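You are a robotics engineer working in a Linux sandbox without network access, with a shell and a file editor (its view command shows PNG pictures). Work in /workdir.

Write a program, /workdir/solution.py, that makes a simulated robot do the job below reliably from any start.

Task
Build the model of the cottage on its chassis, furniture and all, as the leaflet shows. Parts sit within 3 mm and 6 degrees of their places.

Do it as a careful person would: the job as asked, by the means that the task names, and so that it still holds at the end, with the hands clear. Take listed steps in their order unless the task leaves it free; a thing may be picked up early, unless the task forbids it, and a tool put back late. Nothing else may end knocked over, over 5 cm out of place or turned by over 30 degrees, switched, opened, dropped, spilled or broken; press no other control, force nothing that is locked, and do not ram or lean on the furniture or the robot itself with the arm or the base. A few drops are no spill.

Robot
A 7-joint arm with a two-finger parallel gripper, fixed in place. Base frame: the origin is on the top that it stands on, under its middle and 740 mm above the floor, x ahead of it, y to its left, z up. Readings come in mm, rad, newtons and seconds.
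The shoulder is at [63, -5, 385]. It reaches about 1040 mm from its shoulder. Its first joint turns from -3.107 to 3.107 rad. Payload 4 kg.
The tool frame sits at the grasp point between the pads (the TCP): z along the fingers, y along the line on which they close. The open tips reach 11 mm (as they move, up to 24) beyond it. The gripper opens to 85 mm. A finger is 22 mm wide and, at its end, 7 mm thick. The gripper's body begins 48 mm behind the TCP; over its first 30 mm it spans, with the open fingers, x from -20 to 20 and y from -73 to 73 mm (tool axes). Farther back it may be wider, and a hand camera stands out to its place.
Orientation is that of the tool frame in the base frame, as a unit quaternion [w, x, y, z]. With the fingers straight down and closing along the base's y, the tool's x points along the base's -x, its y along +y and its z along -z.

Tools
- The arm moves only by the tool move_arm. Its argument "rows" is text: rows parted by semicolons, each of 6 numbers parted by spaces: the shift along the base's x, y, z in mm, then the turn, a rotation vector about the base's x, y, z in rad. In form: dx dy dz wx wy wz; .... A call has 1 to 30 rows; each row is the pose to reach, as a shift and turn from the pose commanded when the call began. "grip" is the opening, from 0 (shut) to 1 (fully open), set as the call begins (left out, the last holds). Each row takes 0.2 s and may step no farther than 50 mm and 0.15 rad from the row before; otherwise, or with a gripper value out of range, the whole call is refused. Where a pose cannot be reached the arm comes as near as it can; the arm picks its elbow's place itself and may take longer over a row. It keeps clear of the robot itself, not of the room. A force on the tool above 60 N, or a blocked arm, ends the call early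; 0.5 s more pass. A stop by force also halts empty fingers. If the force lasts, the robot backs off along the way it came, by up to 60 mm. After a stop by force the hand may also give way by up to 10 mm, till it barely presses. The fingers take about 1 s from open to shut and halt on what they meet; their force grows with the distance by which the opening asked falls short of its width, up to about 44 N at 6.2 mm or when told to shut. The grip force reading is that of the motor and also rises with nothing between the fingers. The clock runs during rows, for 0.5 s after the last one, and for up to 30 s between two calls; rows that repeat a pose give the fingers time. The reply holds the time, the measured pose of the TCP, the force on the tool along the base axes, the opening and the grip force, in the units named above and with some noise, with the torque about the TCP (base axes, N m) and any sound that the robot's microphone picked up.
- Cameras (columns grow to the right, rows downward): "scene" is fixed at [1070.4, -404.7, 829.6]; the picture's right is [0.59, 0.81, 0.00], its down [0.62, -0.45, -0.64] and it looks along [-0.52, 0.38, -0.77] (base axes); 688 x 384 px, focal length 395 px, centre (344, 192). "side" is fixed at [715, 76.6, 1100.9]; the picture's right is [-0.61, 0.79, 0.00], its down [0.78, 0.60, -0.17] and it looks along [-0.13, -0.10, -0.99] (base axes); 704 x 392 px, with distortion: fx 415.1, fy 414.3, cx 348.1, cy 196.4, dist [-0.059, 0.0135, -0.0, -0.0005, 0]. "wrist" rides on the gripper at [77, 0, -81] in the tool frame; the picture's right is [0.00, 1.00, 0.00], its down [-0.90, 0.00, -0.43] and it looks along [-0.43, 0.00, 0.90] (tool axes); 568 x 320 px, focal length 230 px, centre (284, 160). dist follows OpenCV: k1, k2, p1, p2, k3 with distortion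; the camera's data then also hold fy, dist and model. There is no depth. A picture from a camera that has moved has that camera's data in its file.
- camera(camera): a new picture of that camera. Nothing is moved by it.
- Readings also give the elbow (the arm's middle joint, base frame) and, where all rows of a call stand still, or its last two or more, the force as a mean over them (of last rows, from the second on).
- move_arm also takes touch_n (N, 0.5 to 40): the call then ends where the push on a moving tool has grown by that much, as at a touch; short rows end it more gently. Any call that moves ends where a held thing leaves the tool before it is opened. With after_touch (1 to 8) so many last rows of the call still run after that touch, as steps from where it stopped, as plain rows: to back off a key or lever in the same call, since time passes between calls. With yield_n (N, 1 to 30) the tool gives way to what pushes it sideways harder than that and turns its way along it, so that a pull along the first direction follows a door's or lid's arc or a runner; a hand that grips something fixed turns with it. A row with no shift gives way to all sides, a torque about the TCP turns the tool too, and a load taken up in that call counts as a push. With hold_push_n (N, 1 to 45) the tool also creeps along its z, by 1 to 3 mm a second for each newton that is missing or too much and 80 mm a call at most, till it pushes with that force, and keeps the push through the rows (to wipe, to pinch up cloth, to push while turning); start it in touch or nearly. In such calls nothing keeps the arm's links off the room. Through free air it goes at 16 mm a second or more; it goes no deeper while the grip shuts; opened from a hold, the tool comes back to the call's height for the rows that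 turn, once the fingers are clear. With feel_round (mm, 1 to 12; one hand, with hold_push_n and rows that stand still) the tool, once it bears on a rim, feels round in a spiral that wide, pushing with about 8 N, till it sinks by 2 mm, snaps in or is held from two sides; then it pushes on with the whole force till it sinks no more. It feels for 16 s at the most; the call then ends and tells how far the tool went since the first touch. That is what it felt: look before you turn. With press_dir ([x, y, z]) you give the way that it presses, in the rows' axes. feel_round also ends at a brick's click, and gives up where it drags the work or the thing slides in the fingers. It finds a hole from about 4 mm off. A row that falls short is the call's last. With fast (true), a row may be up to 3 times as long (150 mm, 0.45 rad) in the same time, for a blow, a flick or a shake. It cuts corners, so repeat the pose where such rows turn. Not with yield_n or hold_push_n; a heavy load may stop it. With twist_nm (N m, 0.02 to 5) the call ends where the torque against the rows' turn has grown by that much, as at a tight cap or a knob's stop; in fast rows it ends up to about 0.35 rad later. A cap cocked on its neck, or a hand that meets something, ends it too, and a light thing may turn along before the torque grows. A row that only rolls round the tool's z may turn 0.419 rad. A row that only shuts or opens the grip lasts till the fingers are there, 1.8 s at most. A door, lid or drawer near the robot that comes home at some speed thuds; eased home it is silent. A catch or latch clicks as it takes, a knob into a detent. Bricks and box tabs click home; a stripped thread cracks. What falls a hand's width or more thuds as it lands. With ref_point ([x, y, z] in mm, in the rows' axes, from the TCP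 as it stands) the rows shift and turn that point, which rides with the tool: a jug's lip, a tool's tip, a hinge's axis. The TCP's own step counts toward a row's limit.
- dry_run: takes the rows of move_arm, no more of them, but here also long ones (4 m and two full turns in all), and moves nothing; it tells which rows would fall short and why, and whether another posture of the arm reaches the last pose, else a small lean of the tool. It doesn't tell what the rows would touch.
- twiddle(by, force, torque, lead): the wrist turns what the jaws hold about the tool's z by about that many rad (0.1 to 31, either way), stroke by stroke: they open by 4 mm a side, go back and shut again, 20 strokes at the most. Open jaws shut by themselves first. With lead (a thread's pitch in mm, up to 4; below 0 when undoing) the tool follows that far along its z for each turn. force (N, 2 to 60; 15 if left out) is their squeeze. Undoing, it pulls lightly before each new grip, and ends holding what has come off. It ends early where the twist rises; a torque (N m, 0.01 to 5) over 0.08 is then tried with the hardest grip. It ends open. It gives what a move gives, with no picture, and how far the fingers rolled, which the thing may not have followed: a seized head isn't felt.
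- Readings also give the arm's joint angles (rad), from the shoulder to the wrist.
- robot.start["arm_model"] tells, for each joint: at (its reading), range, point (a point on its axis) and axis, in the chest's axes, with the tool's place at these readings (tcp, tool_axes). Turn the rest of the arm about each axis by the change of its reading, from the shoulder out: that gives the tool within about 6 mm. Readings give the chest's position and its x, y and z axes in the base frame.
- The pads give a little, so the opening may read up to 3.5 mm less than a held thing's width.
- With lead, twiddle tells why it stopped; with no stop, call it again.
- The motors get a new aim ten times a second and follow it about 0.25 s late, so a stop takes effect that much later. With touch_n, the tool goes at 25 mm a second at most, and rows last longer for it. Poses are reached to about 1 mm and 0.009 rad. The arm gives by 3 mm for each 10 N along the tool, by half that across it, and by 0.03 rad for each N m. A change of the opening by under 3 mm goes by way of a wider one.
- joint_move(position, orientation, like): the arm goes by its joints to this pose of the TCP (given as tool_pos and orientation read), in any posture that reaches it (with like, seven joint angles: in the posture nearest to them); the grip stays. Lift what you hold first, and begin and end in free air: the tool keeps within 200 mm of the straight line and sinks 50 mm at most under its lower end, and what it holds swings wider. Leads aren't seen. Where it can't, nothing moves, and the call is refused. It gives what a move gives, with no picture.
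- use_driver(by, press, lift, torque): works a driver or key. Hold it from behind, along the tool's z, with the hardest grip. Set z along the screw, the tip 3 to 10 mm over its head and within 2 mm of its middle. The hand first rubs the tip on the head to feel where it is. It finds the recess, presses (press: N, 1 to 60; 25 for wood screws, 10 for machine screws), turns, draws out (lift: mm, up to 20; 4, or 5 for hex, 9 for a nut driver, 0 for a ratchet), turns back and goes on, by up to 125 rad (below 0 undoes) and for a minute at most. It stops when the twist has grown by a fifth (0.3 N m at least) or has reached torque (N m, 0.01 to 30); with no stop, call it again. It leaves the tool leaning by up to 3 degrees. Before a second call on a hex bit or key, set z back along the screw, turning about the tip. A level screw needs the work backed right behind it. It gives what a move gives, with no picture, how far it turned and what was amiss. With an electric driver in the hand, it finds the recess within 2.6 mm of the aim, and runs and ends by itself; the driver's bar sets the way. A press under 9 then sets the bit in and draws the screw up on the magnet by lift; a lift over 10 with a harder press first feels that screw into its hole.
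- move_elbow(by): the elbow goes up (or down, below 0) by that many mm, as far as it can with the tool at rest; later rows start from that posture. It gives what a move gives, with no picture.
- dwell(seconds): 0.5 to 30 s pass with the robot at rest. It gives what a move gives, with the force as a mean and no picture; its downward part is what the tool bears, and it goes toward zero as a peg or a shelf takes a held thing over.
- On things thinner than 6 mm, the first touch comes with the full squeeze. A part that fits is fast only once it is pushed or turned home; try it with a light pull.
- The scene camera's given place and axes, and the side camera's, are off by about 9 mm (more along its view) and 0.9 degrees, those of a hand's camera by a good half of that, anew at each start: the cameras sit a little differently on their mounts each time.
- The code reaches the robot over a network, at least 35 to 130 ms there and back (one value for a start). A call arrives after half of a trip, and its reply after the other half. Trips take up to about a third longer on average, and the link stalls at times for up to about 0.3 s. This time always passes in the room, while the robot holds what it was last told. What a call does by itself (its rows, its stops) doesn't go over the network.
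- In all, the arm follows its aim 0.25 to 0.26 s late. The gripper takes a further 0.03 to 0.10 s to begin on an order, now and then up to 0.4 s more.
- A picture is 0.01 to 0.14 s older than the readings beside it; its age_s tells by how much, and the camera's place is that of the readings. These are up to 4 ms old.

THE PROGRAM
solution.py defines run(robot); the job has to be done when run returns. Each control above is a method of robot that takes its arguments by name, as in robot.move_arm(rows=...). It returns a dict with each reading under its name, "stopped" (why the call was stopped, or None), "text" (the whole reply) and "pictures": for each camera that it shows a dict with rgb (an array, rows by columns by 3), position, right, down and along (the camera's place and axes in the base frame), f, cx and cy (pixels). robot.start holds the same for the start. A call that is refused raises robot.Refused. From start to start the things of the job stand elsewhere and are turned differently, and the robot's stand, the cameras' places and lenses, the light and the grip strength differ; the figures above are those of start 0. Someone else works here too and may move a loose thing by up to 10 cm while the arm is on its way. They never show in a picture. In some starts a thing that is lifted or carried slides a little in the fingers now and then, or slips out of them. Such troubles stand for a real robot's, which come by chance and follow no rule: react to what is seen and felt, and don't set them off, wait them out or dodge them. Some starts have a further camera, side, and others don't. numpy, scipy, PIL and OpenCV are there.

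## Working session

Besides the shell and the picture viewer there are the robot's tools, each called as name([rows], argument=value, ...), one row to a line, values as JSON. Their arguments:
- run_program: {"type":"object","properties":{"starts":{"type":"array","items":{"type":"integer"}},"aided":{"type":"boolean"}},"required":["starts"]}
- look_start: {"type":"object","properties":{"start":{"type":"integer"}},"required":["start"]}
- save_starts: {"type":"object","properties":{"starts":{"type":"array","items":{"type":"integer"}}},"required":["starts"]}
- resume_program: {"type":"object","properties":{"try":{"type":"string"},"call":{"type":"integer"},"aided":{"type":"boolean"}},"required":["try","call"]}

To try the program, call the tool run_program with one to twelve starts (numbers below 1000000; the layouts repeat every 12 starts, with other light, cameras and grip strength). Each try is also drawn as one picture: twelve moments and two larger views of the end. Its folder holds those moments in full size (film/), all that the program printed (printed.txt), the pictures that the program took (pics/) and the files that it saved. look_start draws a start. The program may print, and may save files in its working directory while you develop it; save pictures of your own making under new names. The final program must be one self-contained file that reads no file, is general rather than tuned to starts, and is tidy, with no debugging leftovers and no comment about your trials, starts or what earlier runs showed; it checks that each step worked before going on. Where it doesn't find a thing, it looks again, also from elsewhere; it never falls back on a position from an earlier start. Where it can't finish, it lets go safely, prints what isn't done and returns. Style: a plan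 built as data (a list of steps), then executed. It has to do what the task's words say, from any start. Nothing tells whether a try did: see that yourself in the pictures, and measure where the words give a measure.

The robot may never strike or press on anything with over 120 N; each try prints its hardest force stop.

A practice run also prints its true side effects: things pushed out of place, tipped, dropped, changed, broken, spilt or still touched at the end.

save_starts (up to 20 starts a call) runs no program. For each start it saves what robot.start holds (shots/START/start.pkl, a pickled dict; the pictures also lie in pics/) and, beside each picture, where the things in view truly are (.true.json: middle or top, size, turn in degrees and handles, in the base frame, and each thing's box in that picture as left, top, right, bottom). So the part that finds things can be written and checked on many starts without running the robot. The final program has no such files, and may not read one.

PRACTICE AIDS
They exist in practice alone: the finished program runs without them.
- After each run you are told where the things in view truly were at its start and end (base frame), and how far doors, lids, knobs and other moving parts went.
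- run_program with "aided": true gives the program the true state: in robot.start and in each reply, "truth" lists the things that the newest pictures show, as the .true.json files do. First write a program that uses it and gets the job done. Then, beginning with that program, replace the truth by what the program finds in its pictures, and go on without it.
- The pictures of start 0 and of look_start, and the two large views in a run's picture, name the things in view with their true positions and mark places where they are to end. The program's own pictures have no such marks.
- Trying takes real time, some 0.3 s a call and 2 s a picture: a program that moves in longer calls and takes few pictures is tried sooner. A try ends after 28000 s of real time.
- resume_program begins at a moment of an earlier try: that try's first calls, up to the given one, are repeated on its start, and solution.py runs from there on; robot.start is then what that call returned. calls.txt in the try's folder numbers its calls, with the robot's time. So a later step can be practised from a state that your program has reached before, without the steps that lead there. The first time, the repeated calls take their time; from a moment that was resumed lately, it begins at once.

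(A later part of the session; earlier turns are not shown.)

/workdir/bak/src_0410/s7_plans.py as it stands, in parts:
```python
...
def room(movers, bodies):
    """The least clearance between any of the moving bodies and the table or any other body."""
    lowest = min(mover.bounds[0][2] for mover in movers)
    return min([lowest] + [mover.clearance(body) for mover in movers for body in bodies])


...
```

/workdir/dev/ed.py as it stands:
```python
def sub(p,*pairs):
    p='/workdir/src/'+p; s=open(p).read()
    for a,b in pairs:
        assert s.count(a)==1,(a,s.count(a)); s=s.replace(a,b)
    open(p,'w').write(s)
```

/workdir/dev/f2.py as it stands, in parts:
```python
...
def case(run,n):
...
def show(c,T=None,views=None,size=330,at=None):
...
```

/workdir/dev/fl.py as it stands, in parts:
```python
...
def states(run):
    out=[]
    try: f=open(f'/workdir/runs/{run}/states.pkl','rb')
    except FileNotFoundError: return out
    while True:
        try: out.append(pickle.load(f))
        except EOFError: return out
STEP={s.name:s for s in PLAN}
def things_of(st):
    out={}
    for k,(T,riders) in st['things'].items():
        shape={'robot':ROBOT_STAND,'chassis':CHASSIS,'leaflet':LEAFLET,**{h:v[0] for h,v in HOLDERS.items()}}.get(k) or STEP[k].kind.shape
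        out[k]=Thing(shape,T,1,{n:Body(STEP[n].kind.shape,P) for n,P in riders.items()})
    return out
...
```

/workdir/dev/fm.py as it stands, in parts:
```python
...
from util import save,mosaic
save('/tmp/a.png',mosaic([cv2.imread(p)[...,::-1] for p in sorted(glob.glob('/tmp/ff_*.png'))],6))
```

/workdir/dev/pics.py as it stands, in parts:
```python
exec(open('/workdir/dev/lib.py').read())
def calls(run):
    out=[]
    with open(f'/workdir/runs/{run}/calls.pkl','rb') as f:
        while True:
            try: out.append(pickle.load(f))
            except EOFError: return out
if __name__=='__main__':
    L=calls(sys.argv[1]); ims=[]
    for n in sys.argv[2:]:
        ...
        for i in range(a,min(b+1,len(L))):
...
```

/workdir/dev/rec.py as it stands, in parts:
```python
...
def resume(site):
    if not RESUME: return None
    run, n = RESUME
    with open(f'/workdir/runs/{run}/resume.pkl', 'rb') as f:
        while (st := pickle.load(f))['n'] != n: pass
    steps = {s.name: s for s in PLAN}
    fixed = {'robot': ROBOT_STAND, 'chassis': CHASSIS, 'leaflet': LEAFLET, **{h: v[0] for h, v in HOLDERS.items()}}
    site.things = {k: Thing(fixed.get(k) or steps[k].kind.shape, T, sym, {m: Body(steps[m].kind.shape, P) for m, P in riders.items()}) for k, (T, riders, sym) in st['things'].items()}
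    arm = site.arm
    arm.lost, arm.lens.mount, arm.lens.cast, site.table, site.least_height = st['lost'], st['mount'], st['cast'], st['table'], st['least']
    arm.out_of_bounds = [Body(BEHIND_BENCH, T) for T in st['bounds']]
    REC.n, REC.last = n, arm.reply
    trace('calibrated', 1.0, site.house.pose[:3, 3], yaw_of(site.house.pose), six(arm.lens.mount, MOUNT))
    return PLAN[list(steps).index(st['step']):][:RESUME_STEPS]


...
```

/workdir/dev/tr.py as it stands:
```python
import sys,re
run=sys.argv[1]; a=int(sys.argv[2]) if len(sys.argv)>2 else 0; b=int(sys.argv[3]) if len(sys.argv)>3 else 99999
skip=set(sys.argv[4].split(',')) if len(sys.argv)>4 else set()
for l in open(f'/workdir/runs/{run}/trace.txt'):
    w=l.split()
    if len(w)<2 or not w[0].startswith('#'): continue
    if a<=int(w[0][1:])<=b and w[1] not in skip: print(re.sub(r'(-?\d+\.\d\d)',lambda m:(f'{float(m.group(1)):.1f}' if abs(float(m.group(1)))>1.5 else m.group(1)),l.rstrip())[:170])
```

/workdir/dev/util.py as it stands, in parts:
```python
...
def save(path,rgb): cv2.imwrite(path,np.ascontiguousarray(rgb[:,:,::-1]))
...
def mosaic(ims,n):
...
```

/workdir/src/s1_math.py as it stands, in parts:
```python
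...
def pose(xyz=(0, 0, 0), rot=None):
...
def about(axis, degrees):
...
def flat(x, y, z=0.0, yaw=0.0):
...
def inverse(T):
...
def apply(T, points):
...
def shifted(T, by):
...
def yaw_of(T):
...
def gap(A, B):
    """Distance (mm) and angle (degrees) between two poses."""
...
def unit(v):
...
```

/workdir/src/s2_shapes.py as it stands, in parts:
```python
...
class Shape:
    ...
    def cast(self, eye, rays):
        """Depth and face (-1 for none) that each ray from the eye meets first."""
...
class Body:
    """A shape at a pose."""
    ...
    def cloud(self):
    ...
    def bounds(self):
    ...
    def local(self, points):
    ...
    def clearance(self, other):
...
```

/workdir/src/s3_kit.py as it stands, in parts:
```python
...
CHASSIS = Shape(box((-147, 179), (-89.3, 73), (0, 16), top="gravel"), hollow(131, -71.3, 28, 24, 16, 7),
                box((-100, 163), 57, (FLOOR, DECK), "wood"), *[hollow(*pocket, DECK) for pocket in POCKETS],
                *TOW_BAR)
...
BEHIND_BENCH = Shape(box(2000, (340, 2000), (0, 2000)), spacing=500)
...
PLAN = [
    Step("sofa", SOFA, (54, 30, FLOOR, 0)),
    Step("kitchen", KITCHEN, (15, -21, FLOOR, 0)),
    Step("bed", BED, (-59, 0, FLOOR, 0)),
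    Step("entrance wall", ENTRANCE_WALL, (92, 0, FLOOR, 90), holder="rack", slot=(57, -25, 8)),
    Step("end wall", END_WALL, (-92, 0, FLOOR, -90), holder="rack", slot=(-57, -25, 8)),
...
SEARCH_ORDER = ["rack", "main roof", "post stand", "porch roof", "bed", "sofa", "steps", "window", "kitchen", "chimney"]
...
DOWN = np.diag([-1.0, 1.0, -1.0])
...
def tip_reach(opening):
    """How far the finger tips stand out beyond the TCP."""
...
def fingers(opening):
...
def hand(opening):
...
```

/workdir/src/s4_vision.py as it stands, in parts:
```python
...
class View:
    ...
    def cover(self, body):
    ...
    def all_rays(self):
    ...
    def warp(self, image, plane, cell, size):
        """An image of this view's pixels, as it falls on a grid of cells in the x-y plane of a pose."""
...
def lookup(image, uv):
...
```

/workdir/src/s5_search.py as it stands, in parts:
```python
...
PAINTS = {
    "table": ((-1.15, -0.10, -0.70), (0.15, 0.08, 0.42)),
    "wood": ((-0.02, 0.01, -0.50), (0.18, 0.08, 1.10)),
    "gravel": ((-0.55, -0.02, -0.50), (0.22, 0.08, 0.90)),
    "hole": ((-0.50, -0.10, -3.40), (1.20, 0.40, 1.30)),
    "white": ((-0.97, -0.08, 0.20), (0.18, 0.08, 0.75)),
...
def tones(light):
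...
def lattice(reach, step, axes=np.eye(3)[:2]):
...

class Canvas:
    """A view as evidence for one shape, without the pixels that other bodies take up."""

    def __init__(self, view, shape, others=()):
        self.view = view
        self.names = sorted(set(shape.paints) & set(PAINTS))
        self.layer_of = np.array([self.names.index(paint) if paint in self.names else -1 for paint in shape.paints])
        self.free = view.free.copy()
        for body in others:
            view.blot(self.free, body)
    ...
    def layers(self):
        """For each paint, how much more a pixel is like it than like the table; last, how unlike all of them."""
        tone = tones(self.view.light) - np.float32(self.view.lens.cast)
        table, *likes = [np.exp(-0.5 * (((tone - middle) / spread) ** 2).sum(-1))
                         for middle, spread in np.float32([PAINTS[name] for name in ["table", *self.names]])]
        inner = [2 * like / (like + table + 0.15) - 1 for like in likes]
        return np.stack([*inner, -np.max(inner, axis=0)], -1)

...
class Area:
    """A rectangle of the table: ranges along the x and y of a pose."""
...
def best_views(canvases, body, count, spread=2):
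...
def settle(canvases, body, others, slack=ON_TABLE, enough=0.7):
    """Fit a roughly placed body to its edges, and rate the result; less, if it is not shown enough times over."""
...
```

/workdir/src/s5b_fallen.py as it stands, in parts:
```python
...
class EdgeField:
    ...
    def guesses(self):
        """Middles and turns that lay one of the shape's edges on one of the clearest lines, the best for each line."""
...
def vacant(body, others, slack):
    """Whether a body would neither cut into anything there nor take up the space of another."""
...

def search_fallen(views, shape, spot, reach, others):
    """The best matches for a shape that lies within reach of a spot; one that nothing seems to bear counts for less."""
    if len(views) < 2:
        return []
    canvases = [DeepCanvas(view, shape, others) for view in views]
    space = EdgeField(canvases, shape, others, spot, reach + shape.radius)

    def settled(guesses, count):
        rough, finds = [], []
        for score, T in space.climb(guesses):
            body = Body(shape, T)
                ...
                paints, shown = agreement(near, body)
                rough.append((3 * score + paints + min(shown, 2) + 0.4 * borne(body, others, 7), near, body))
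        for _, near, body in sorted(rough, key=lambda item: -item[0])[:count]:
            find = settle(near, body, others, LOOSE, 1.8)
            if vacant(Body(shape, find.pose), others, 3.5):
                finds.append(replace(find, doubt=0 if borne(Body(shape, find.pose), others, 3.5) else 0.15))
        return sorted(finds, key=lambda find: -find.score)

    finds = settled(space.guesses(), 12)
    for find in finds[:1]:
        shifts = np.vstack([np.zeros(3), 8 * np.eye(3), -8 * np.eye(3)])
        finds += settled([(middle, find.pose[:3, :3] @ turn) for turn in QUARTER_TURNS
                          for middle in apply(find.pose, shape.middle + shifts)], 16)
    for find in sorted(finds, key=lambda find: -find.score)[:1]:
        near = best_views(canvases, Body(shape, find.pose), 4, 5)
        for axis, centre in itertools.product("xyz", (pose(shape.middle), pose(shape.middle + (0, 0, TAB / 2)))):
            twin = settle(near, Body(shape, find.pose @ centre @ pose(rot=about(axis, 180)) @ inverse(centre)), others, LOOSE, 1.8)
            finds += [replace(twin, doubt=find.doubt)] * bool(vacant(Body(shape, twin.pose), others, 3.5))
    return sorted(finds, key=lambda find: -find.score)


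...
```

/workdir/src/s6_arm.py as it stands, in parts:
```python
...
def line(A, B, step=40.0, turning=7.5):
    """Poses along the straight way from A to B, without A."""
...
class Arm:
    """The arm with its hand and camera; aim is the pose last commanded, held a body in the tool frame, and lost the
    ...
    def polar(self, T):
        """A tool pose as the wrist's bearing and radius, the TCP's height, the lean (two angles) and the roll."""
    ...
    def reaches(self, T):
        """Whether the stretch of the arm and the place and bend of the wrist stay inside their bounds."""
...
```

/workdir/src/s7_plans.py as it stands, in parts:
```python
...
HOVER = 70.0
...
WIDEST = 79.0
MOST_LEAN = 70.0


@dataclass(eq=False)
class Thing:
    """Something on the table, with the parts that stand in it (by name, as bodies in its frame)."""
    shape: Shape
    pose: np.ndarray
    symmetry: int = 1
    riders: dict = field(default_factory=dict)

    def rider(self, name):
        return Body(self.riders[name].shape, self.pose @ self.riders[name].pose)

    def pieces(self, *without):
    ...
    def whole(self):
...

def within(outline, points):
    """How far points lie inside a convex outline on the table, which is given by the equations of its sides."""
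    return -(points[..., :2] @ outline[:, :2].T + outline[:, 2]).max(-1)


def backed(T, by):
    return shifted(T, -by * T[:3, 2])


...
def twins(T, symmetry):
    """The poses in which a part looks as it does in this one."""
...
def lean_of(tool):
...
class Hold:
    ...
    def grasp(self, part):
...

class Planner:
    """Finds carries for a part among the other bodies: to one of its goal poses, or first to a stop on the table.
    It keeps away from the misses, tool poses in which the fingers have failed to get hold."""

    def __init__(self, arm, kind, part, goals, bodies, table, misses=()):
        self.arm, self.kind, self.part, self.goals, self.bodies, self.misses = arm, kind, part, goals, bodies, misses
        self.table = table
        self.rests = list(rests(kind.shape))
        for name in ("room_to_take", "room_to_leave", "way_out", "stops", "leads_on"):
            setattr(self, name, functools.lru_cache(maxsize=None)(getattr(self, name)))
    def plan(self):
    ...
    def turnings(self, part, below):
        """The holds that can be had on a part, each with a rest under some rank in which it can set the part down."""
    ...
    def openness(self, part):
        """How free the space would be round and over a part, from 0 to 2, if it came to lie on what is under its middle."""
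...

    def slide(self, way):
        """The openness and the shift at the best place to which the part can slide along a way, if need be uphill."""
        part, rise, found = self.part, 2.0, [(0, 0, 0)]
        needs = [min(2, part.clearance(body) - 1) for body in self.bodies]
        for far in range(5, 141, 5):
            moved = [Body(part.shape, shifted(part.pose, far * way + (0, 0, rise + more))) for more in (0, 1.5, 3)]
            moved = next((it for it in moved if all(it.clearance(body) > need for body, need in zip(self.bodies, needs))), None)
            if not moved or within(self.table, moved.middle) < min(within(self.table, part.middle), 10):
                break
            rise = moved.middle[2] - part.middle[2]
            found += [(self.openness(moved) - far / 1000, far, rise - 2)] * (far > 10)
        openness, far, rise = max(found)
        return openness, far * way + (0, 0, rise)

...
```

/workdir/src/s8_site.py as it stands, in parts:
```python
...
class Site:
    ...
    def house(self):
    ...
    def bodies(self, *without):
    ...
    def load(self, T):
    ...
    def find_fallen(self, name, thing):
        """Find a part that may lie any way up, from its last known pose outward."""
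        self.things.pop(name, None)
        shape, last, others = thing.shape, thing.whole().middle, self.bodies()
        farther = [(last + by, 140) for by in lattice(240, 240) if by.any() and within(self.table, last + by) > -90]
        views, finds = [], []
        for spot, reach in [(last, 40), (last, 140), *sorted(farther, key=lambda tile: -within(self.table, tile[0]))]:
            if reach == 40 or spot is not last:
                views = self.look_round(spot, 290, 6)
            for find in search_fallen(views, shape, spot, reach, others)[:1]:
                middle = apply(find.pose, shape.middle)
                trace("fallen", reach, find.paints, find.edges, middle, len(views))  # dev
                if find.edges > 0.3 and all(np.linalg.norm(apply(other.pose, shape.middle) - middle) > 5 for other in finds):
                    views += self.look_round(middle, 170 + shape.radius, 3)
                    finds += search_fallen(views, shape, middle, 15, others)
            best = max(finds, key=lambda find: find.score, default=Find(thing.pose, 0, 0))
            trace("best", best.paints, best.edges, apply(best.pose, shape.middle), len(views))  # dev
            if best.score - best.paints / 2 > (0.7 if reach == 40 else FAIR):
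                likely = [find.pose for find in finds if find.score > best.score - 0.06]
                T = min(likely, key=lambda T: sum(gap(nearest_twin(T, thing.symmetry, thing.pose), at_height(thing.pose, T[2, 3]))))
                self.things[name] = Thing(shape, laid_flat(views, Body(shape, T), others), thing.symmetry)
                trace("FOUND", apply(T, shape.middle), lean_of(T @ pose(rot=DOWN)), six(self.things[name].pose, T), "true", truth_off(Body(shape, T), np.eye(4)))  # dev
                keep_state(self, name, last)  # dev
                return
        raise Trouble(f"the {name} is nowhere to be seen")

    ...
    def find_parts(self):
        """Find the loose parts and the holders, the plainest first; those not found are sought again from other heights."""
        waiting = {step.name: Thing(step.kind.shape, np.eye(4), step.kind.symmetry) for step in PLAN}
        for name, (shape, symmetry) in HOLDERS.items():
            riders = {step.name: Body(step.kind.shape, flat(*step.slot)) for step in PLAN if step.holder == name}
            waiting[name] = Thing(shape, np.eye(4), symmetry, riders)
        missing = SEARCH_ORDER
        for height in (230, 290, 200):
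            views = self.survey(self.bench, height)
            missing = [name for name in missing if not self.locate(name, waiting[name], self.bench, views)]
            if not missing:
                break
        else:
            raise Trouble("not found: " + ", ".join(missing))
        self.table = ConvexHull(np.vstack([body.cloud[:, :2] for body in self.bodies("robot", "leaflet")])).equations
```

```bash
cd /workdir; python dev/tr.py 020_start157 358 490 hold,checkpoint,fallen,best,FALLEN | cut -c1-110; python dev/tr.py 020_start167 222 335 hold,checkpoint,fallen,best,FALLEN | cut -c1-110;  python dev/tr.py 020_start162 290 360 hold,checkpoint,fallen,best,FALLEN | cut -c1-110; cat > /tmp/t.py <<'E'
exec(open('/workdir/dev/f2.py').read())
for run,n in [('020_start157',360),('020_start167',223)]:
    c=case(run,n); T=c['found'].pose; K=c['th']['rack'].pose; print((inverse(K)@T).round(2)); print('rack yaw',yaw_of(K), apply(inverse(K),Body(c['shape'],T).middle))
E
python /tmp/t.py
```

```text
#360 FOUND [817.9 -251.9 12.1] 106.2 [0.00 0.00 0.00 -0.00 -0.00 -0.00] true [0.10 -0.10 -0.10 0.50 106.0]
#360 drag [815.2 -240.0 35.4] 25.0 [30.8 45.5 0.00]
#365 pressed [0.45 0.37 5.2] True
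#366 dragged [10.4 13.9 0.64] [0.70 -1.30 5.0] None
#367 dragged [20.6 31.7 -5.3] [-0.70 -0.50 -0.20] None
#368 dragged [30.9 41.8 -9.1] [-2.2 -0.50 5.9] None
#391 FOUND [818.6 -251.3 12.1] 105.8 [0.00 0.00 0.00 -0.00 -0.00 -0.00] true [-0.60 0.30 -0.10 0.20 106.0]
#391 drag [815.9 -239.4 35.4] 25.0 [30.8 45.5 0.00]
#396 pressed [-0.34 0.13 5.6] True
#397 dragged [9.6 14.4 0.38] [0.00 -0.60 2.7] None
#398 dragged [21.0 31.1 -3.8] [1.20 -0.40 -0.80] None
#399 dragged [31.5 42.4 -9.1] [-1.8 -2.1 5.8] None
#422 FOUND [819.0 -251.2 11.8] 105.7 [0.00 0.00 0.00 0.00 -0.00 0.00] true [0.00 0.20 0.20 0.10 106.0]
#422 drag [816.3 -239.3 35.1] 25.0 [30.8 45.5 0.00]
#427 pressed [0.72 -0.02 5.5] True
#428 dragged [10.1 15.5 0.35] [-1.7 -0.50 4.0] None
#429 dragged [20.4 30.6 -5.0] [-0.20 0.60 1.00] None
#430 dragged [31.7 42.9 -8.8] [-1.30 -3.4 5.8] None
#453 FOUND [821.5 -250.7 2.7] 90.2 [0.08 0.20 -0.08 -0.23 0.04 -0.05] true [-0.50 -0.30 0.30 0.10 90.0]
#453 drag [822.0 -241.9 30.2] 25.0 [30.8 45.5 0.00]
#458 pressed [1.05 0.25 1.9] True
#459 dragged [10.2 11.3 2.1] [-2.7 -2.2 7.0] None
#460 dragged [20.6 31.4 2.0] [-2.4 -1.6 6.7] None
#461 dragged [30.1 45.5 2.1] [-2.1 -0.90 7.0] None
#484 FOUND [843.8 -218.3 2.6] 90.0 [0.18 0.41 -0.10 -0.04 -0.05 -0.15] true [-0.80 0.40 0.40 -0.30 90.0]
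#484 plan 30.0 60.0 70.0 0.00 [0.00 0.00 15.0] True 0.00
#487 sight partition 0.86 113 0.00 [-0.02 0.00 0.04 0.00 0.02 0.00]
#223 FOUND [456.2 -669.3 15.5] 111.9 [0.00 0.00 0.00 -0.00 0.00 0.00] true [-0.20 0.30 -0.50 0.20 111.0]
#223 drag [437.4 -668.2 50.2] 25.0 [-42.5 -73.6 10.5]
#228 pressed [0.57 0.14 0.40] True
#229 dragged [-7.8 -17.8 0.50] [0.80 1.30 5.7] None
#230 dragged [-21.2 -37.0 0.40] [1.9 3.8 6.8] None
#231 dragged [-34.5 -55.2 -5.4] [0.60 0.90 2.7] None
#232 dragged [-40.9 -73.5 -5.7] [1.6 3.8 7.6] None
#255 FOUND [444.9 -693.6 17.8] 116.5 [0.00 0.00 0.00 0.00 0.00 -0.00] true [0.10 0.60 0.20 0.30 116.0]
#255 drag [430.8 -683.3 50.2] 25.0 [-38.6 -46.0 13.5]
#260 pressed [0.61 -0.54 0.49] True
#261 dragged [-10.0 -14.2 0.59] [1.30 3.8 6.2] None
#262 dragged [-29.3 -31.4 -4.3] [-0.70 0.00 -0.80] None
#263 dragged [-34.4 -44.8 -5.5] [0.50 2.9 7.6] None
#286 FOUND [444.4 -693.5 18.0] 116.7 [0.00 0.00 0.00 -0.00 0.00 -0.00] true [0.60 -0.50 -0.00 0.40 116.0]
#286 drag [435.0 -692.5 50.0] 25.0 [-38.6 -46.0 13.5]
#291 pressed [0.48 0.05 0.90] True
#292 dragged [-9.1 -14.2 0.70] [1.6 3.6 6.7] None
#293 dragged [-30.1 -31.6 -5.1] [-0.40 -1.00 1.40] None
#294 dragged [-34.7 -45.8 -5.4] [1.6 3.7 6.7] None
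#317 FOUND [449.7 -692.5 16.5] 113.5 [-0.00 -0.00 0.00 0.00 0.00 -0.00] true [0.30 -0.50 -0.50 0.30 113.0]
#317 plan 21.5 45.0 40.0 0.00 [0.00 0.00 15.0] True 0.00
#320 sight partition 0.80 100 0.00 [-0.21 0.02 0.04 -0.00 -0.04 0.02]
#324 grip [0.17 -0.29 0.28 -0.13 0.00 -0.11] 39.9 40.0
#329 put [-0.73 0.52 -0.01 0.11 -0.03 0.18] True
#332 plan 30.0 60.0 70.0 0.00 [0.00 0.00 15.0] True 0.00
#335 sight partition 0.81 113 0.00 [-0.74 0.00 0.50 -0.00 0.02 0.00]
#292 FOUND [554.8 -166.2 57.4] 55.5 [-0.00 0.00 0.00 -0.00 0.00 -0.00] true [2.2 0.20 3.6 1.20 51.0]
#292 plan 65.2 45.0 6.0 0.00 [0.00 0.00 15.0] True 1.00
#295 sight end wall 0.40 70 0.00 [0.10 0.33 0.48 0.05 -1.7 1.16]
#297 sight end wall 0.43 111 0.00 [5.7 -0.21 -0.58 0.01 -0.22 0.15]
#322 FOUND [549.0 -162.8 68.8] 128.4 [0.00 -0.00 0.00 0.00 -0.00 0.00] true [8.0 -3.2 -7.8 1.40 51.0]
#322 plan 46.3 60.0 78.0 0.00 [0.00 0.00 15.0] True 0.00
#326 sight end wall 0.53 128 0.00 [-0.56 0.26 -0.35 0.01 -0.38 -0.30]
#329 grip [-1.21 0.08 -4.5 0.48 0.04 -0.33] 85.2 78.0
#334 sight end wall 0.52 131 0.00 [-3.5 0.70 -1.01 0.00 -0.14 -0.11]
#353 FOUND [549.1 -158.0 70.2] 132.8 [-0.00 -0.00 0.00 0.00 -0.00 -0.00] true [6.9 -3.0 -7.2 0.60 47.0]
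#353 TROUBLE the fingers did not close on it
#353 plan 61.5 45.0 6.0 0.00 [0.00 0.00 15.0] True 0.00
#356 sight end wall 0.64 44 0.00 [-1.46 1.08 -1.17 -0.00 0.15 0.14]
[[   1.     -0.02   -0.04  -52.2 ]
 [  -0.05   -0.28   -0.96 -104.16]
 [   0.      0.96   -0.28   21.81]
 [   0.      0.      0.      1.  ]]
rack yaw 137.2259867784967 [ -53.77 -137.74   12.06]
[[  1.    -0.     0.    -7.75]
 [  0.    -0.37  -0.93 -89.07]
 [  0.     0.93  -0.37  28.57]
 [  0.     0.     0.     1.  ]]
rack yaw 82.77455532008825 [  -7.67 -121.54   15.51]
```

```bash
cd /workdir; python dev/tr.py 020_start159 240 385 checkpoint,fallen,best,FALLEN | cut -c1-150; python dev/pics.py 020_start159 254 262-263 306-307 344-345 353-354
```

```text
#241 FOUND [163.7 -327.6 2.5] 92.6 [0.02 -1.28 -0.11 -2.6 0.00 0.00] true [1.30 0.60 0.50 -0.30 90.0]
#241 plan 0.00 0.00 78.0 0.00 [0.00 0.00 15.0] True 0.00
#244 sight long wall 0.69 207 0.00 [-0.20 0.00 0.07 0.00 -0.00 -0.00]
#248 grip [-0.11 -0.49 -0.97 -0.40 -0.11 -0.02] 78.1 78.0
#252 hold 0.64 0.79 179 [-0.01 -0.02 1.8 0.10 -0.13 -0.11] true [0.40 -0.20 0.10 0.00 91.0]
#253 put [-0.57 0.40 -0.50 0.00 -0.05 -0.05] True
#256 plan 30.0 60.0 78.0 0.00 [0.00 0.00 15.0] True 0.00
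#259 sight long wall 0.73 223 0.00 [0.61 0.00 0.57 0.00 -0.09 -0.00]
#263 grip [0.21 -0.58 -0.41 -0.14 -0.08 -0.17] 78.0 78.0
#266 hold 0.57 0.60 217 [0.02 0.21 0.81 0.12 0.13 0.20] true [0.00 -0.40 -0.20 42.8 90.0]
#267 put [-0.05 0.19 -0.00 0.05 0.15 -0.34] True
#270 plan 30.0 60.0 6 0.00 [0.00 0.00 15.0] True 1.00
#273 sight long wall 0.10 209 0.00 [0.00 -1.45 3.5 2.2 -0.00 0.00]
#275 sight long wall 0.16 50 0.00 [0.00 -1.6 0.25 2.0 -0.00 0.00]
#294 FOUND [459.4 -531.1 2.5] 92.1 [0.05 -0.90 -0.25 -2.1 0.12 -0.19] true [0.60 0.10 0.50 0.10 90.0]
#294 plan 30.0 60.0 78.0 0.00 [0.00 0.00 15.0] True 0.00
#297 sight long wall 0.62 186 0.00 [0.19 0.00 0.12 0.00 -0.04 -0.00]
#301 grip [0.12 -0.19 -0.56 -0.11 -0.00 -0.21] 78.1 78.0
#304 hold 0.61 0.74 171 [-1.6 0.02 1.42 0.09 -0.31 -0.09] true [0.40 -0.20 0.20 -36.0 90.0]
#305 put [-0.27 -0.66 -0.11 -0.05 0.15 -0.02] True
#308 plan 30.0 60.0 6.0 0.00 [0.00 0.00 15.0] True 1.00
#311 sight long wall 0.07 205 0.00 [0.00 3.1 -1.19 -0.67 0.00 0.00]
#313 sight long wall 0.10 103 0.00 [0.00 5.2 13.0 2.4 0.00 -0.00]
#332 FOUND [479.0 -156.5 2.8] 89.6 [-0.04 -0.45 0.01 -0.39 -0.02 -0.08] true [-0.00 0.50 0.20 -0.30 90.0]
#332 plan 30.0 60.0 78.0 0.00 [0.00 0.00 15.0] True 0.00
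#335 sight long wall 0.85 202 0.00 [-0.01 0.00 0.01 -0.00 -0.01 -0.00]
#340 grip [0.24 0.09 -0.49 -0.01 0.04 0.06] 78.1 78.0
#344 hold 0.74 0.73 152 [0.26 -0.01 -0.36 0.02 0.01 -0.04] true [0.40 0.30 -0.20 -9.3 90.0]
#345 put [-0.14 0.03 -0.19 -0.08 0.22 -0.07] True
#348 plan 40.0 50.0 6 0.00 [0.00 0.00 15.0] True 1.00
#352 sight long wall 0.44 189 0.00 [0.00 -5.0 8.6 -3.2 0.00 -0.00]
#352 plan 45.0 45.0 6 0.00 [0.00 0.00 15.0] True 1.00
#355 sight long wall 0.53 96 0.00 [0.00 0.34 8.7 0.05 0.00 0.00]
#355 plan 40.0 50.0 6 0.00 [0.00 0.00 15.0] True 1.00
#358 sight long wall 0.58 96 0.00 [0.00 0.09 1.25 -0.10 -0.00 -0.00]
#363 grip [0.39 0.02 -0.04 -0.05 0.03 -0.15] 6.1 6
#366 hold 0.56 0.70 57 [-0.86 0.28 -0.41 0.05 -5.1 -0.04] true [-13.6 2.4 11.3 -0.10 3.0]
#367 put [-0.52 0.36 18.1 0.11 0.03 0.03] True
#370 plan 0.00 0.00 6 0.00 [0.00 0.00 15.0] False 1.00
#373 sight long wall 0.63 96 0.00 [-0.35 3.5 0.00 0.00 0.00 -0.18]
#377 grip [-0.28 -0.21 0.20 0.21 0.14 -0.03] 6.2 6
#380 hold 0.59 0.36 67 [-1.09 -0.71 -17.3 -0.16 12.1 -0.42] true [0.40 -0.30 0.50 -0.00 0.00]
#380 sight chassis 0.71 400 0.00 [0.23 0.05 0.00 0.00 0.00 -0.01]
#383 hold 0.53 0.56 66 [0.02 0.04 -2.4 -0.00 -0.79 0.08] true [-0.60 0.30 0.30 -0.00 0.00]
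#383 sight chassis 0.61 302 0.00 [0.12 -0.05 0.00 0.00 0.00 0.06]
#385 down [0.72 0.07 0.40 -0.08 -0.06 -0.09] True
```

```bash
cd /workdir; cat > /tmp/e.py <<'E'
exec(open('/workdir/dev/ed.py').read())
sub('s5_search.py',
('''class Canvas:
''','''def likeness(view, names):
    """For each of these paints, how much each pixel of a view is like it, from 0 to 1."""
    tone = tones(view.light) - np.float32(view.lens.cast)
    return [np.exp(-0.5 * (((tone - middle) / spread) ** 2).sum(-1))
            for middle, spread in np.float32([PAINTS[name] for name in names])]


class Canvas:
'''),
('''        tone = tones(self.view.light) - np.float32(self.view.lens.cast)
        table, *likes = [np.exp(-0.5 * (((tone - middle) / spread) ** 2).sum(-1))
                         for middle, spread in np.float32([PAINTS[name] for name in ["table", *self.names]])]
''','''        table, *likes = likeness(self.view, ["table", *self.names])
'''))
s=open('/workdir/src/s7_plans.py').read()
a=s.index('def within(outline'); b=s.index('def backed(')
s=s[:a]+'''class Table:
    """Where in an area the table is known to be: between the kit's bodies, and where the views show it bare."""
    CELL = 5.0

    def __init__(self, area, views, kit, others):
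        self.frame = area.frame @ pose((area.xs[0], area.ys[0], 0))
        size = tuple(int((high - low) / self.CELL) for low, high in (area.xs, area.ys))
        bare = shown = np.zeros(size[::-1], np.float32)
        for view in views:
            free = np.float32(Canvas(view, CHASSIS, kit + others).free * (view.all_rays()[..., 2] < -0.4))
            bare = bare + view.warp(free * (likeness(view, ["table"])[0] > 0.02), self.frame, self.CELL, size)
            shown = shown + view.warp(free, self.frame, self.CELL, size)
        known = np.uint8(cv2.blur(bare - 0.6 * shown, (3, 3)) > 0.1)
        cv2.fillConvexPoly(known, cv2.convexHull(np.int32(self.cells(np.vstack([body.cloud for body in kit])))), 2)
        patches = ndimage.label(ndimage.binary_opening(known, iterations=3))[0]
        known = np.pad(patches == patches[known == 2].max(), 1)
        self.depth = (ndimage.distance_transform_edt(known) - ndimage.distance_transform_edt(~known)) * self.CELL

    def cells(self, points):
        return apply(inverse(self.frame), points)[..., :2] / self.CELL + 0.5

    def within(self, points):
        """How far points lie inside the known table (below 0: outside)."""
        return lookup(self.depth, self.cells(points) + 1) - self.CELL / 2


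'''+s[b:]
s=s.replace('within(self.table, ','self.table.within(')
open('/workdir/src/s7_plans.py','w').write(s)
sub('s8_site.py',
('within(self.table, last + by)','self.table.within(last + by)'),('within(self.table, tile[0])','self.table.within(tile[0])'),
('''        self.table = ConvexHull(np.vstack([body.cloud[:, :2] for body in self.bodies("robot", "leaflet")])).equations
''','''        kit = self.bodies("robot", "leaflet")
        self.table = Table(Area(self.house.pose, (-800, 800), (-500, 280)), views, kit, self.bodies(*SEARCH_ORDER, "chassis"))
'''))
E
python /tmp/e.py; cat > /tmp/t.py <<'E'
exec(open('/workdir/dev/f2.py').read())
def ckpts(run):
    out=[]; f=open(f'/workdir/runs/{run}/resume.pkl','rb')
    while True:
        try: out.append(pickle.load(f))
        except EOFError: return out
ims=[]
for s in range(156,168):
    run=f'020_start{s}'; R=Run(run); ck=ckpts(run)[0]; th=things_of({'things':{k:v[:2] for k,v in ck['things'].items()}})
    V=[R.view(n) for n in R.cams if R.nleaf<n<=ck['n']]
    for v in V: v.cover(th['leaflet'].whole())
    kit=[b for k,t in th.items() if k not in('robot','leaflet') for b in t.pieces()]; t0=time.time()
    tab=Table(Area(R.H,(-800,800),(-500,280)),V,kit,th['robot'].pieces()+th['leaflet'].pieces()); dt=time.time()-t0
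    fr=R.H@pose((-760,420,0),about('x',180)); size=(400,240); cell=3.8; S=[]
    g=apply(fr,np.dstack([*np.meshgrid(np.arange(size[0])*cell,np.arange(size[1])*cell),np.zeros(size[::-1])]))
    for v in V:
        im=v.warp(v.light,fr,cell,size); ok=v.warp(np.float32(v.free*(v.all_rays()[...,2]<-0.4)),fr,cell,size)>0.99
        S.append(np.where(ok[...,None],im,np.nan))
    im=(np.nan_to_num(np.nanmedian(S,0)).clip(0,1)**(1/2.2)*255).astype(np.uint8)
    ins=(tab.within(g)>0).astype(np.uint8); im[cv2.morphologyEx(ins,cv2.MORPH_GRADIENT,np.ones((2,2),np.uint8))>0]=(255,0,255)
    cv2.putText(im,f'{s} {dt:.1f}',(3,15),0,.5,(255,255,0),1); ims.append(im)
save('/tmp/a.png',mosaic(ims,3))
E
python /tmp/t.py 2>&1 | grep -v "Warn\|nan_to"
```

```text
(no output)
```

View /tmp/a.png

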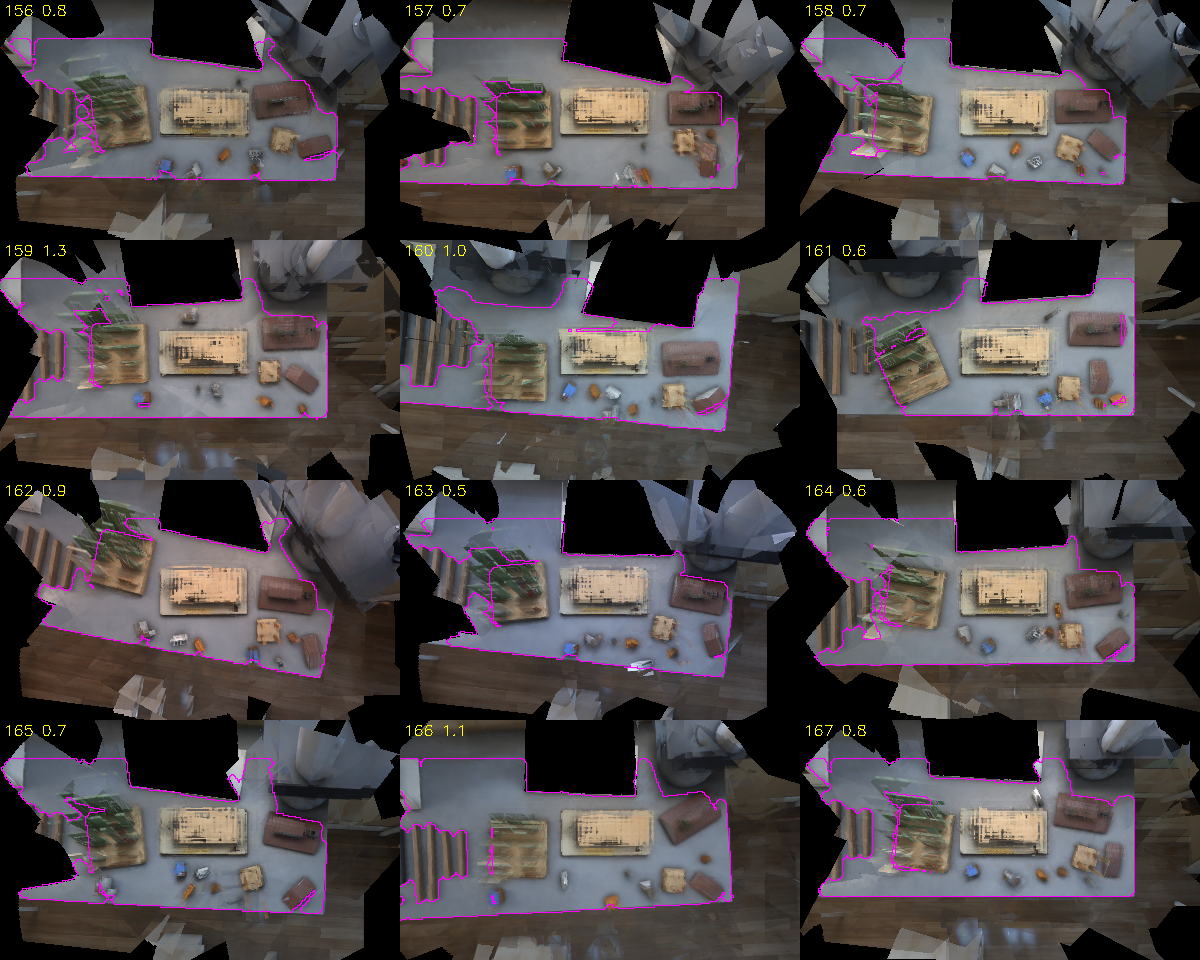

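```bash
cd /workdir; cat > /tmp/e.py <<'E'
exec(open('/workdir/dev/ed.py').read())
sub('s7_plans.py',
('''        patches = ndimage.label(ndimage.binary_opening(known, iterations=3))[0]
''','''        hidden = ndimage.binary_closing(known, iterations=5) & (shown < 0.7)
        patches = ndimage.label(ndimage.binary_opening(known | hidden, iterations=3))[0]
'''))
sub('s8_site.py',('''Area(self.house.pose, (-800, 800), (-500, 280))''','''Area(self.house.pose, (-650, 700), (-450, 220))'''))
s=open('/workdir/src/s7_plans.py').read()
a=s.index('    def slide(self, way):')
s=s[:a]+'''    def slides(self, way):
        """The shifts by which the part can slide along a way, if need be uphill, each with the openness there."""
        part, rise, found = self.part, 2.0, []
        needs = [min(2, part.clearance(body) - 1) for body in self.bodies]
        least = [min(self.table.within(part.middle), 25), min(self.table.within(part.cloud).min(), 0) - 20]
        for far in range(5, 201, 5):
            moved = (Body(part.shape, shifted(part.pose, far * way + (0, 0, rise + more))) for more in (0, 1.5, 3))
            moved = next((it for it in moved if all(it.clearance(body) > need for body, need in zip(self.bodies, needs))), None)
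            if not moved or self.table.within(moved.middle) < least[0] - 6 or self.table.within(moved.cloud).min() < least[1]:
                break
            rise = moved.middle[2] - part.middle[2]
            if far % 20 == 0:
                found.append((self.openness(moved) - far / 1000, far * way + (0, 0, rise - 2)))
        return sorted(found, key=lambda slide: -slide[0])

    def sweeps(self, start, shift, least):
        """Whether the shut fingers reach a pose, and have room to come down there and go on by a shift."""
        way = [backed(start, HOVER), backed(start, 25), start, *line(start, shifted(start, shift), 15)]
        return (all(self.arm.reaches(T) and abs(self.arm.polar(T)[5]) < 165 for T in (way[0], way[2], way[-1]))
                and all(room([Body(hand(0), T)], self.bodies) > least for T in way[::-1]))

    def draw_for(self, shift):
        """A shove in which the shut fingers bear on the part and draw it along, where they would not slip, or None."""
        part, eye = self.part, self.part.middle + (0, 0, 2000)
        rays = unit(part.middle + lattice(part.shape.radius, part.shape.radius / 12) - eye)
        depth, face = part.shape.cast(part.local(eye), rays @ part.pose[:3, :3])
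        normals = part.shape.normals.reshape(-1, 3)[face] @ part.pose[:3, :3].T
        firm = (face >= 0) & (normals @ unit((0, 0, 1) - DRAG * unit(shift * (1, 1, 0))) > np.cos(np.arctan(FINGER_FRICTION)))
        tops = eye + rays[firm] * depth[firm, None]
        tops = tops[np.argsort(np.linalg.norm((tops - part.middle - 5 * unit(shift))[:, :2], axis=1))]
        tops = tops[np.geomspace(1, len(tops), 6).astype(int) - 1] if len(tops) > 20 else []
        yaws = yaw_of(self.goals[0].pose) + np.arange(0, 360, 30)
        for top, lean, yaw in itertools.product(tops, (0, 12, 25), yaws):
            R = about("z", yaw) @ about("y", lean) @ DOWN
            press = pose(top, R) @ pose((-10 * np.sign(R[2, 0].round(2)) * -1, 0, -tip_reach(0)))
            if self.sweeps(press, shift, 3):
                return Shove(press, shift, True)
        return None

    def push_for(self, shift):
        """A shove in which the shut fingers come down behind the part and push it along, or None."""
        part, way = self.part, unit(shift * (1, 1, 0))
        behind = np.arange(part.shape.radius + 20, 0, -1.5)
        for height, lean, yaw in itertools.product(np.arange(part.bounds[0][2] + 2.5, part.bounds[1][2] - 2, 3), (0, 15), (0, 90, 180, 270)):
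            R = about("z", np.degrees(np.arctan2(way[1], way[0])) + yaw) @ about("y", lean) @ DOWN
            tips = pose(np.r_[part.middle[:2], height + 11 * abs(R[2, 0])], R) @ pose((0, 0, -tip_reach(0)))
            gaps = np.array([part.clearance(Body(fingers(0), shifted(tips, -by * way))) for by in behind])
            if gaps.min() < -2.4:
                start = shifted(tips, -behind[max(np.argmax(gaps < 3.5) - 1, 0)] * way)
                if self.sweeps(start, shift * (1, 1, 0) + 4 * way, 1.6):
                    return Shove(start, shift * (1, 1, 0) + 4 * way, False)
        return None

    def shove(self):
        """A shove that brings the part into the open, if it can be to where it offers a hold; None if there is none."""
        headings = [flat(*self.part.middle[:2], 0, yaw_of(self.goals[0].pose) + yaw) for yaw in range(0, 360, 8)]
        ways = [T[:3, 0] for T in headings if all(max(gap(T, miss)) > 20 for miss in self.misses)]
        slides = sorted([slide for way in ways for slide in self.slides(way)[:3]], key=lambda slide: -slide[0])
        second_best = None
        for _, shift in slides[:40]:
            offers_hold = next(self.turnings(Body(self.part.shape, shifted(self.part.pose, shift)), 3), None)
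            if (offers_hold or not second_best) and (shove := self.draw_for(shift) or self.push_for(shift)):
                if offers_hold:
                    return shove
                second_best = shove
        return second_best
'''
s=s.replace('''class Planner:
''','''@dataclass(eq=False)
class Shove:
    """How the shut fingers slide a part: from where, by what shift, and whether they bear on its top to do so."""
    start: np.ndarray
    shift: np.ndarray
    bearing: bool


class Planner:
''').replace('MOST_LEAN = 70.0\n','MOST_LEAN = 70.0\nDRAG, FINGER_FRICTION = 0.47, 0.58\n').replace("(-10 * np.sign(R[2, 0].round(2)) * -1, 0,","(10 * np.sign(R[2, 0].round(2)), 0,")
open('/workdir/src/s7_plans.py','w').write(s)
E
python /tmp/e.py; cat > dev/g10.py <<'E'
exec(open('/workdir/dev/f2.py').read())
class Rb:
    def __init__(s,start): s.start=start
def ckpts(run):
    out=[]; f=open(f'/workdir/runs/{run}/resume.pkl','rb')
    while True:
        try: out.append(pickle.load(f))
        except EOFError: return out
def table_of(R):
    ck=ckpts(R.name)[0]; th=things_of({'things':{k:v[:2] for k,v in ck['things'].items()}})
    V=[R.view(n) for n in R.cams if R.nleaf<n<=ck['n']]
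    for v in V: v.cover(th['leaflet'].whole())
    kit=[b for k,t in th.items() if k not in('robot','leaflet') for b in t.pieces()]
    return Table(Area(R.H,(-650,700),(-450,220)),V,kit,th['robot'].pieces()+th['leaflet'].pieces())
def maker(R,th,name,tab):
    step=STEP[name]; others=[b for t in th.values() for b in t.pieces()]
    arm=Arm(Rb(R.L[0][2])); arm.out_of_bounds=[Body(BEHIND_BENCH,R.H)]
    goals=[Body(step.kind.shape,G) for G in twins(th['chassis'].pose@flat(*step.place),step.kind.symmetry)]
    return lambda part,misses=():Planner(arm,step.kind,part,goals,others,tab,misses)
def play(mk,part,F):
    t0=time.time(); Fi=inverse(F); out=[]
    for _ in range(6):
        P=mk(part); c=P.plan()
        if c:
            out.append(f'w{c.hold.width:.0f} {lean_of(c.hold.grasp(part)):.0f}>{lean_of(c.goal@c.hold.tool):.0f} '+(f'stop z{c.goal[2,2]:.0f}' if c.relay else 'GOAL')+f' {time.time()-t0:.0f}s')
            if not c.relay: break
            part=Body(part.shape,c.goal); continue
        out.append(f'none {time.time()-t0:.0f}s'); d=P.shove()
        if d is None: out.append('NO SHOVE'); break
        out.append(f'{"draw" if d.bearing else "push"} {(Fi[:3,:3]@d.shift).round()} lean {lean_of(d.start):.0f} at {apply(Fi,d.start[:3,3]+d.start[:3,2]*tip_reach(0)).round()} {time.time()-t0:.0f}s')
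        part=Body(part.shape,shifted(part.pose,d.shift))
    return ' | '.join(out)
if __name__=='__main__':
  for run,n in eval(sys.argv[1]):
    c=case(run,n); R=c['R']; part=Body(c['shape'],c['found'].pose); F=c['th']['rack'].pose
    print(run,n,c['name'],apply(inverse(F),part.middle).round(),play(maker(R,c['th'],c['name'],table_of(R)),part,F),flush=True)
E
sed -i 's/^exec(open(.\/workdir\/dev\/fl.py.).read().split("if __name__")\[0\])/exec(open("\/workdir\/dev\/fl.py").read().split("if __na"+"me__")[0])/' dev/f2.py
(python dev/g10.py "[('020_start163',286),('020_start163',344),('020_start163',468),('020_start156',604)]" &  python dev/g10.py "[('020_start157',360),('020_start157',453),('020_start167',223),('020_start167',255)]"; wait)
```

```text
020_start157 360 partition [ -54. -138.   12.] none 3s | draw [-31.  52.  12.] lean 25 at [ -62. -142.   20.] 11s | w70 34>60 stop z0 12s | w6 30>60 stop z1 14s | w6 0>0 GOAL 14s
020_start157 453 partition [ -56. -141.    3.] none 0s | draw [-22. -56.   0.] lean 25 at [ -67. -148.   10.] 2s | w70 30>60 stop z0 4s | w6 40>50 GOAL 5s
020_start163 286 end wall [-51. -37.  21.] none 3s | draw [40.  6.  0.] lean 12 at [-29. -38.  26.] 21s | none 21s | draw [100.   0.   0.] lean 12 at [-17. -31.  26.] 25s | w68 15>15 stop z0 26s | w78 30>60 stop z0 28s | w6 30>60 stop z1 29s | w6 0>0 GOAL 29s
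020_start163 344 end wall [-18. -34.  21.] none 0s | draw [100.   0.   0.] lean 12 at [-23. -34.  26.] 4s | w68 15>15 stop z0 5s | w78 30>60 stop z0 7s | w6 30>60 stop z1 8s | w6 0>0 GOAL 8s
020_start167 223 partition [  -8. -122.   16.] none 0s | push [ 28. -79.   0.] lean 15 at [-24. -75.  23.] 16s | w40 23>45 stop z0 16s | w70 30>60 stop z0 17s | w6 30>60 stop z1 18s | w6 0>0 GOAL 18s
020_start167 255 partition [ -33. -113.   18.] none 0s | draw [-49.  34.  15.] lean 25 at [ -47. -110.   27.] 2s | w60 51>45 stop z0 4s | w6 30>60 stop z1 5s | w6 0>0 GOAL 5s
020_start163 468 end wall [-16. -11.  21.] none 0s | draw [ 99. -14.   0.] lean 25 at [-15.  -4.  28.] 12s | w68 15>15 stop z0 13s | w78 30>60 stop z0 14s | w6 30>60 stop z1 14s | w6 0>0 GOAL 14s
020_start156 604 post 2 [459. -48.  53.] none 4s | NO SHOVE
```

```bash
cd /workdir; python dev/tr.py 020_start156 575 640 hold,checkpoint,FALLEN | cut -c1-120; cat > /tmp/t.py <<'E'
exec(open('/workdir/dev/g10.py').read().split("if __na"+"me__")[0])
c=case('020_start156',604); R=c['R']; part=Body(c['shape'],c['found'].pose); print(inverse(R.H)@part.pose, c['truth'])
ims=show(c,views=[0,3,6,7]); save('/tmp/a.png',mosaic(ims,4))
P=maker(R,c['th'],c['name'],table_of(R))(part)
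for yaw in range(0,360,24):
    s=P.slides(R.H[:3,:3]@about('z',yaw)[:,0]); print(yaw,[(round(float(o),2),(R.H[:3,:3].T@b).round().tolist()) for o,b in s[:2]])
E
python /tmp/t.py
```

```text
#575 INJECTED 10
#575 TROUBLE it slipped from the fingers
#591 fallen 40 0.19 0.49 [361.5 -14.3 70.4] 6
#597 best 0.15 0.53 [352.8 -6.5 55.9] 9
#597 fallen 140 0.17 0.42 [408.7 -120.4 71.9] 9
#604 best 0.15 0.53 [352.8 -6.5 55.9] 12
#604 FOUND [357.0 -4.2 53.1] 77.8 [-0.00 -0.00 0.00 -0.00 0.00 0.00] true [36.0 21.2 21.9 30.8 0.00]
#604 drag [356.5 16.0 76.1] 12.0 [6.5 89.8 0.00]
#605 WATCHDOG
[[ -0.38  -0.92   0.08 159.71]
 [  0.23  -0.01   0.97 -43.62]
 [ -0.9    0.39   0.21  44.89]
 [  0.     0.     0.     1.  ]] {'name': 'porch post', 'centre': [292.0, 171.0, 47.0], 'size': [10.0, 10.0, 78.0], 'yaw': 126.0, 'tilt': 0, 'foot_top_z': [8.0, 86.0]}
0 [(1.04, [80.0, 0.0, 0.0]), (1.02, [40.0, 0.0, 0.0])]
24 [(0.99, [37.0, 16.0, 0.0]), (0.6, [18.0, 8.0, 0.0])]
48 [(0.9, [27.0, 30.0, 0.0]), (0.73, [40.0, 45.0, 0.0])]
72 [(1.26, [43.0, 133.0, 0.0]), (1.21, [37.0, 114.0, 0.0])]
96 []
120 []
144 []
168 []
192 []
216 []
240 []
264 []
288 [(1.21, [31.0, -95.0, 0.0]), (1.15, [25.0, -76.0, 0.0])]
312 [(1.57, [67.0, -74.0, 0.0]), (1.51, [54.0, -59.0, 0.0])]
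336 [(1.25, [73.0, -33.0, 0.0]), (1.2, [37.0, -16.0, 0.0])]
```

View /tmp/a.png

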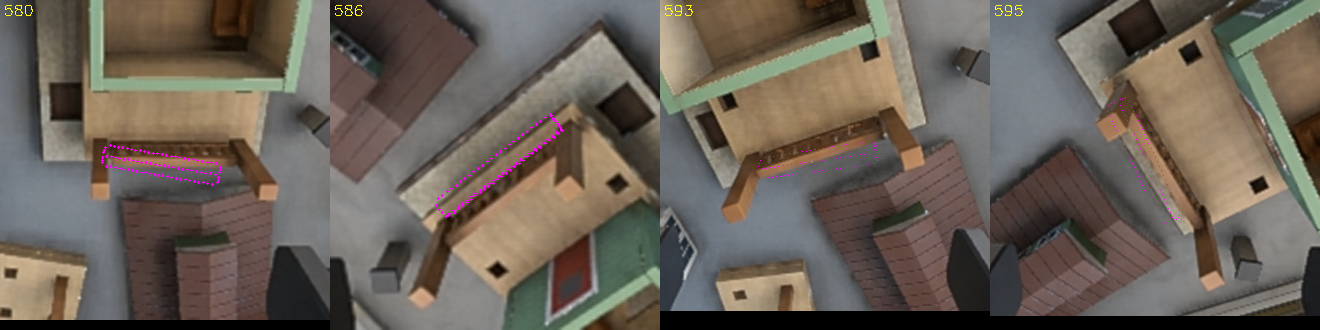

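```bash
cd /workdir; cat > /tmp/e.py <<'E'
exec(open('/workdir/dev/ed.py').read())
sub('s5b_fallen.py',
('''def search_fallen(views, shape, spot, reach, others):
    """The best matches for a shape that lies within reach of a spot; one that nothing seems to bear counts for less."""
''','''def search_fallen(views, shape, spot, reach, others, hints=()):
    """The best matches for a shape within reach of a spot or at the hinted poses; if nothing bears it, that is doubted."""
'''),
('''    finds = settled(space.guesses(), 12)
''','''    finds = settled(space.guesses(), 12)
    for body in [Body(shape, T) for T in hints]:
        find = settle(best_views(canvases, body, 4, 5), body, others, (1, 1, 2, 2, 2, 2), 1.8)
        finds += [find] * bool(vacant(Body(shape, find.pose), others, 3.5))
    finds.sort(key=lambda find: -find.score)
'''))
sub('s8_site.py',
('''        views, finds = [], []
''','''        step = next(step for step in PLAN if step.name == name)
        hints = [self.house.pose @ flat(*step.place)]
        hints += [self.things[step.holder].pose @ flat(*step.slot)] if step.holder else []
        views, finds = [], []
'''),
('search_fallen(views, shape, spot, reach, others)[:1]','search_fallen(views, shape, spot, reach, others, hints)[:1]'),
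('search_fallen(views, shape, middle, 15, others)','search_fallen(views, shape, middle, 15, others, hints)'))
E
python /tmp/e.py; cat > dev/f3.py <<'E'
exec(open('/workdir/dev/f2.py').read())
for run in sys.argv[1:]:
    seen=set()
    for st in states(run):
        if st['spot'] is None: continue
        try: c=case(run,st['n'])
        except Exception as e: print(run,st['n'],'skip',e); continue
        shape=c['shape']; step=STEP[c['name']]; t=c['truth']; th=c['th']
        key=(c['name'],tuple(np.round(np.array(t['centre'])/12)) if t else st['n'])
        if key in seen: continue
        seen.add(key)
        hints=[th['chassis'].pose@flat(*step.place)]+([th[step.holder].pose@flat(*step.slot)] if step.holder else [])
        if 'post' in c['name']: t=None
        def d(f):
            m=apply(f.pose,shape.middle)
            return f'{f.paints*100:.0f}+{f.edges*100:.0f}{"?" if f.doubt else ""}'+(f' d{np.linalg.norm(m-t["centre"]):.0f} t{np.degrees(np.arccos(f.pose[2,2]))-t["tilt"]:.0f}' if t else f' {m.round()}')
        out=[]; t0=time.time(); V=c['V'][:6]
        for reach in (40,140):
            F=search_fallen(V,shape,st['spot'],reach,c['others'],hints)
            out.append(d(F[0]) if F else '-')
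            if F and F[0].score-F[0].paints/2>0.7: break
        if F and np.linalg.norm(apply(F[0].pose,shape.middle)-apply(c['found'].pose,shape.middle))<25:
            F=search_fallen(V+c['V'][-3:],shape,apply(F[0].pose,shape.middle),15,c['others'],hints); out.append('close '+(d(F[0]) if F else '-'))
        print(run[-3:],st['n'],c['name'],f'away {np.linalg.norm((st["spot"]-t["centre"])[:2]):.0f}' if t else '',' | '.join(out),f'{time.time()-t0:.0f}s',flush=True)
E
(python dev/f3.py 020_start{156,157,158,159,160,161} > /tmp/f3a.txt 2>&1 &); (python dev/f3.py 020_start{165,162,163,164,166,167} > /tmp/f3b.txt 2>&1 &); sleep 1
```

```text
(no output)
```

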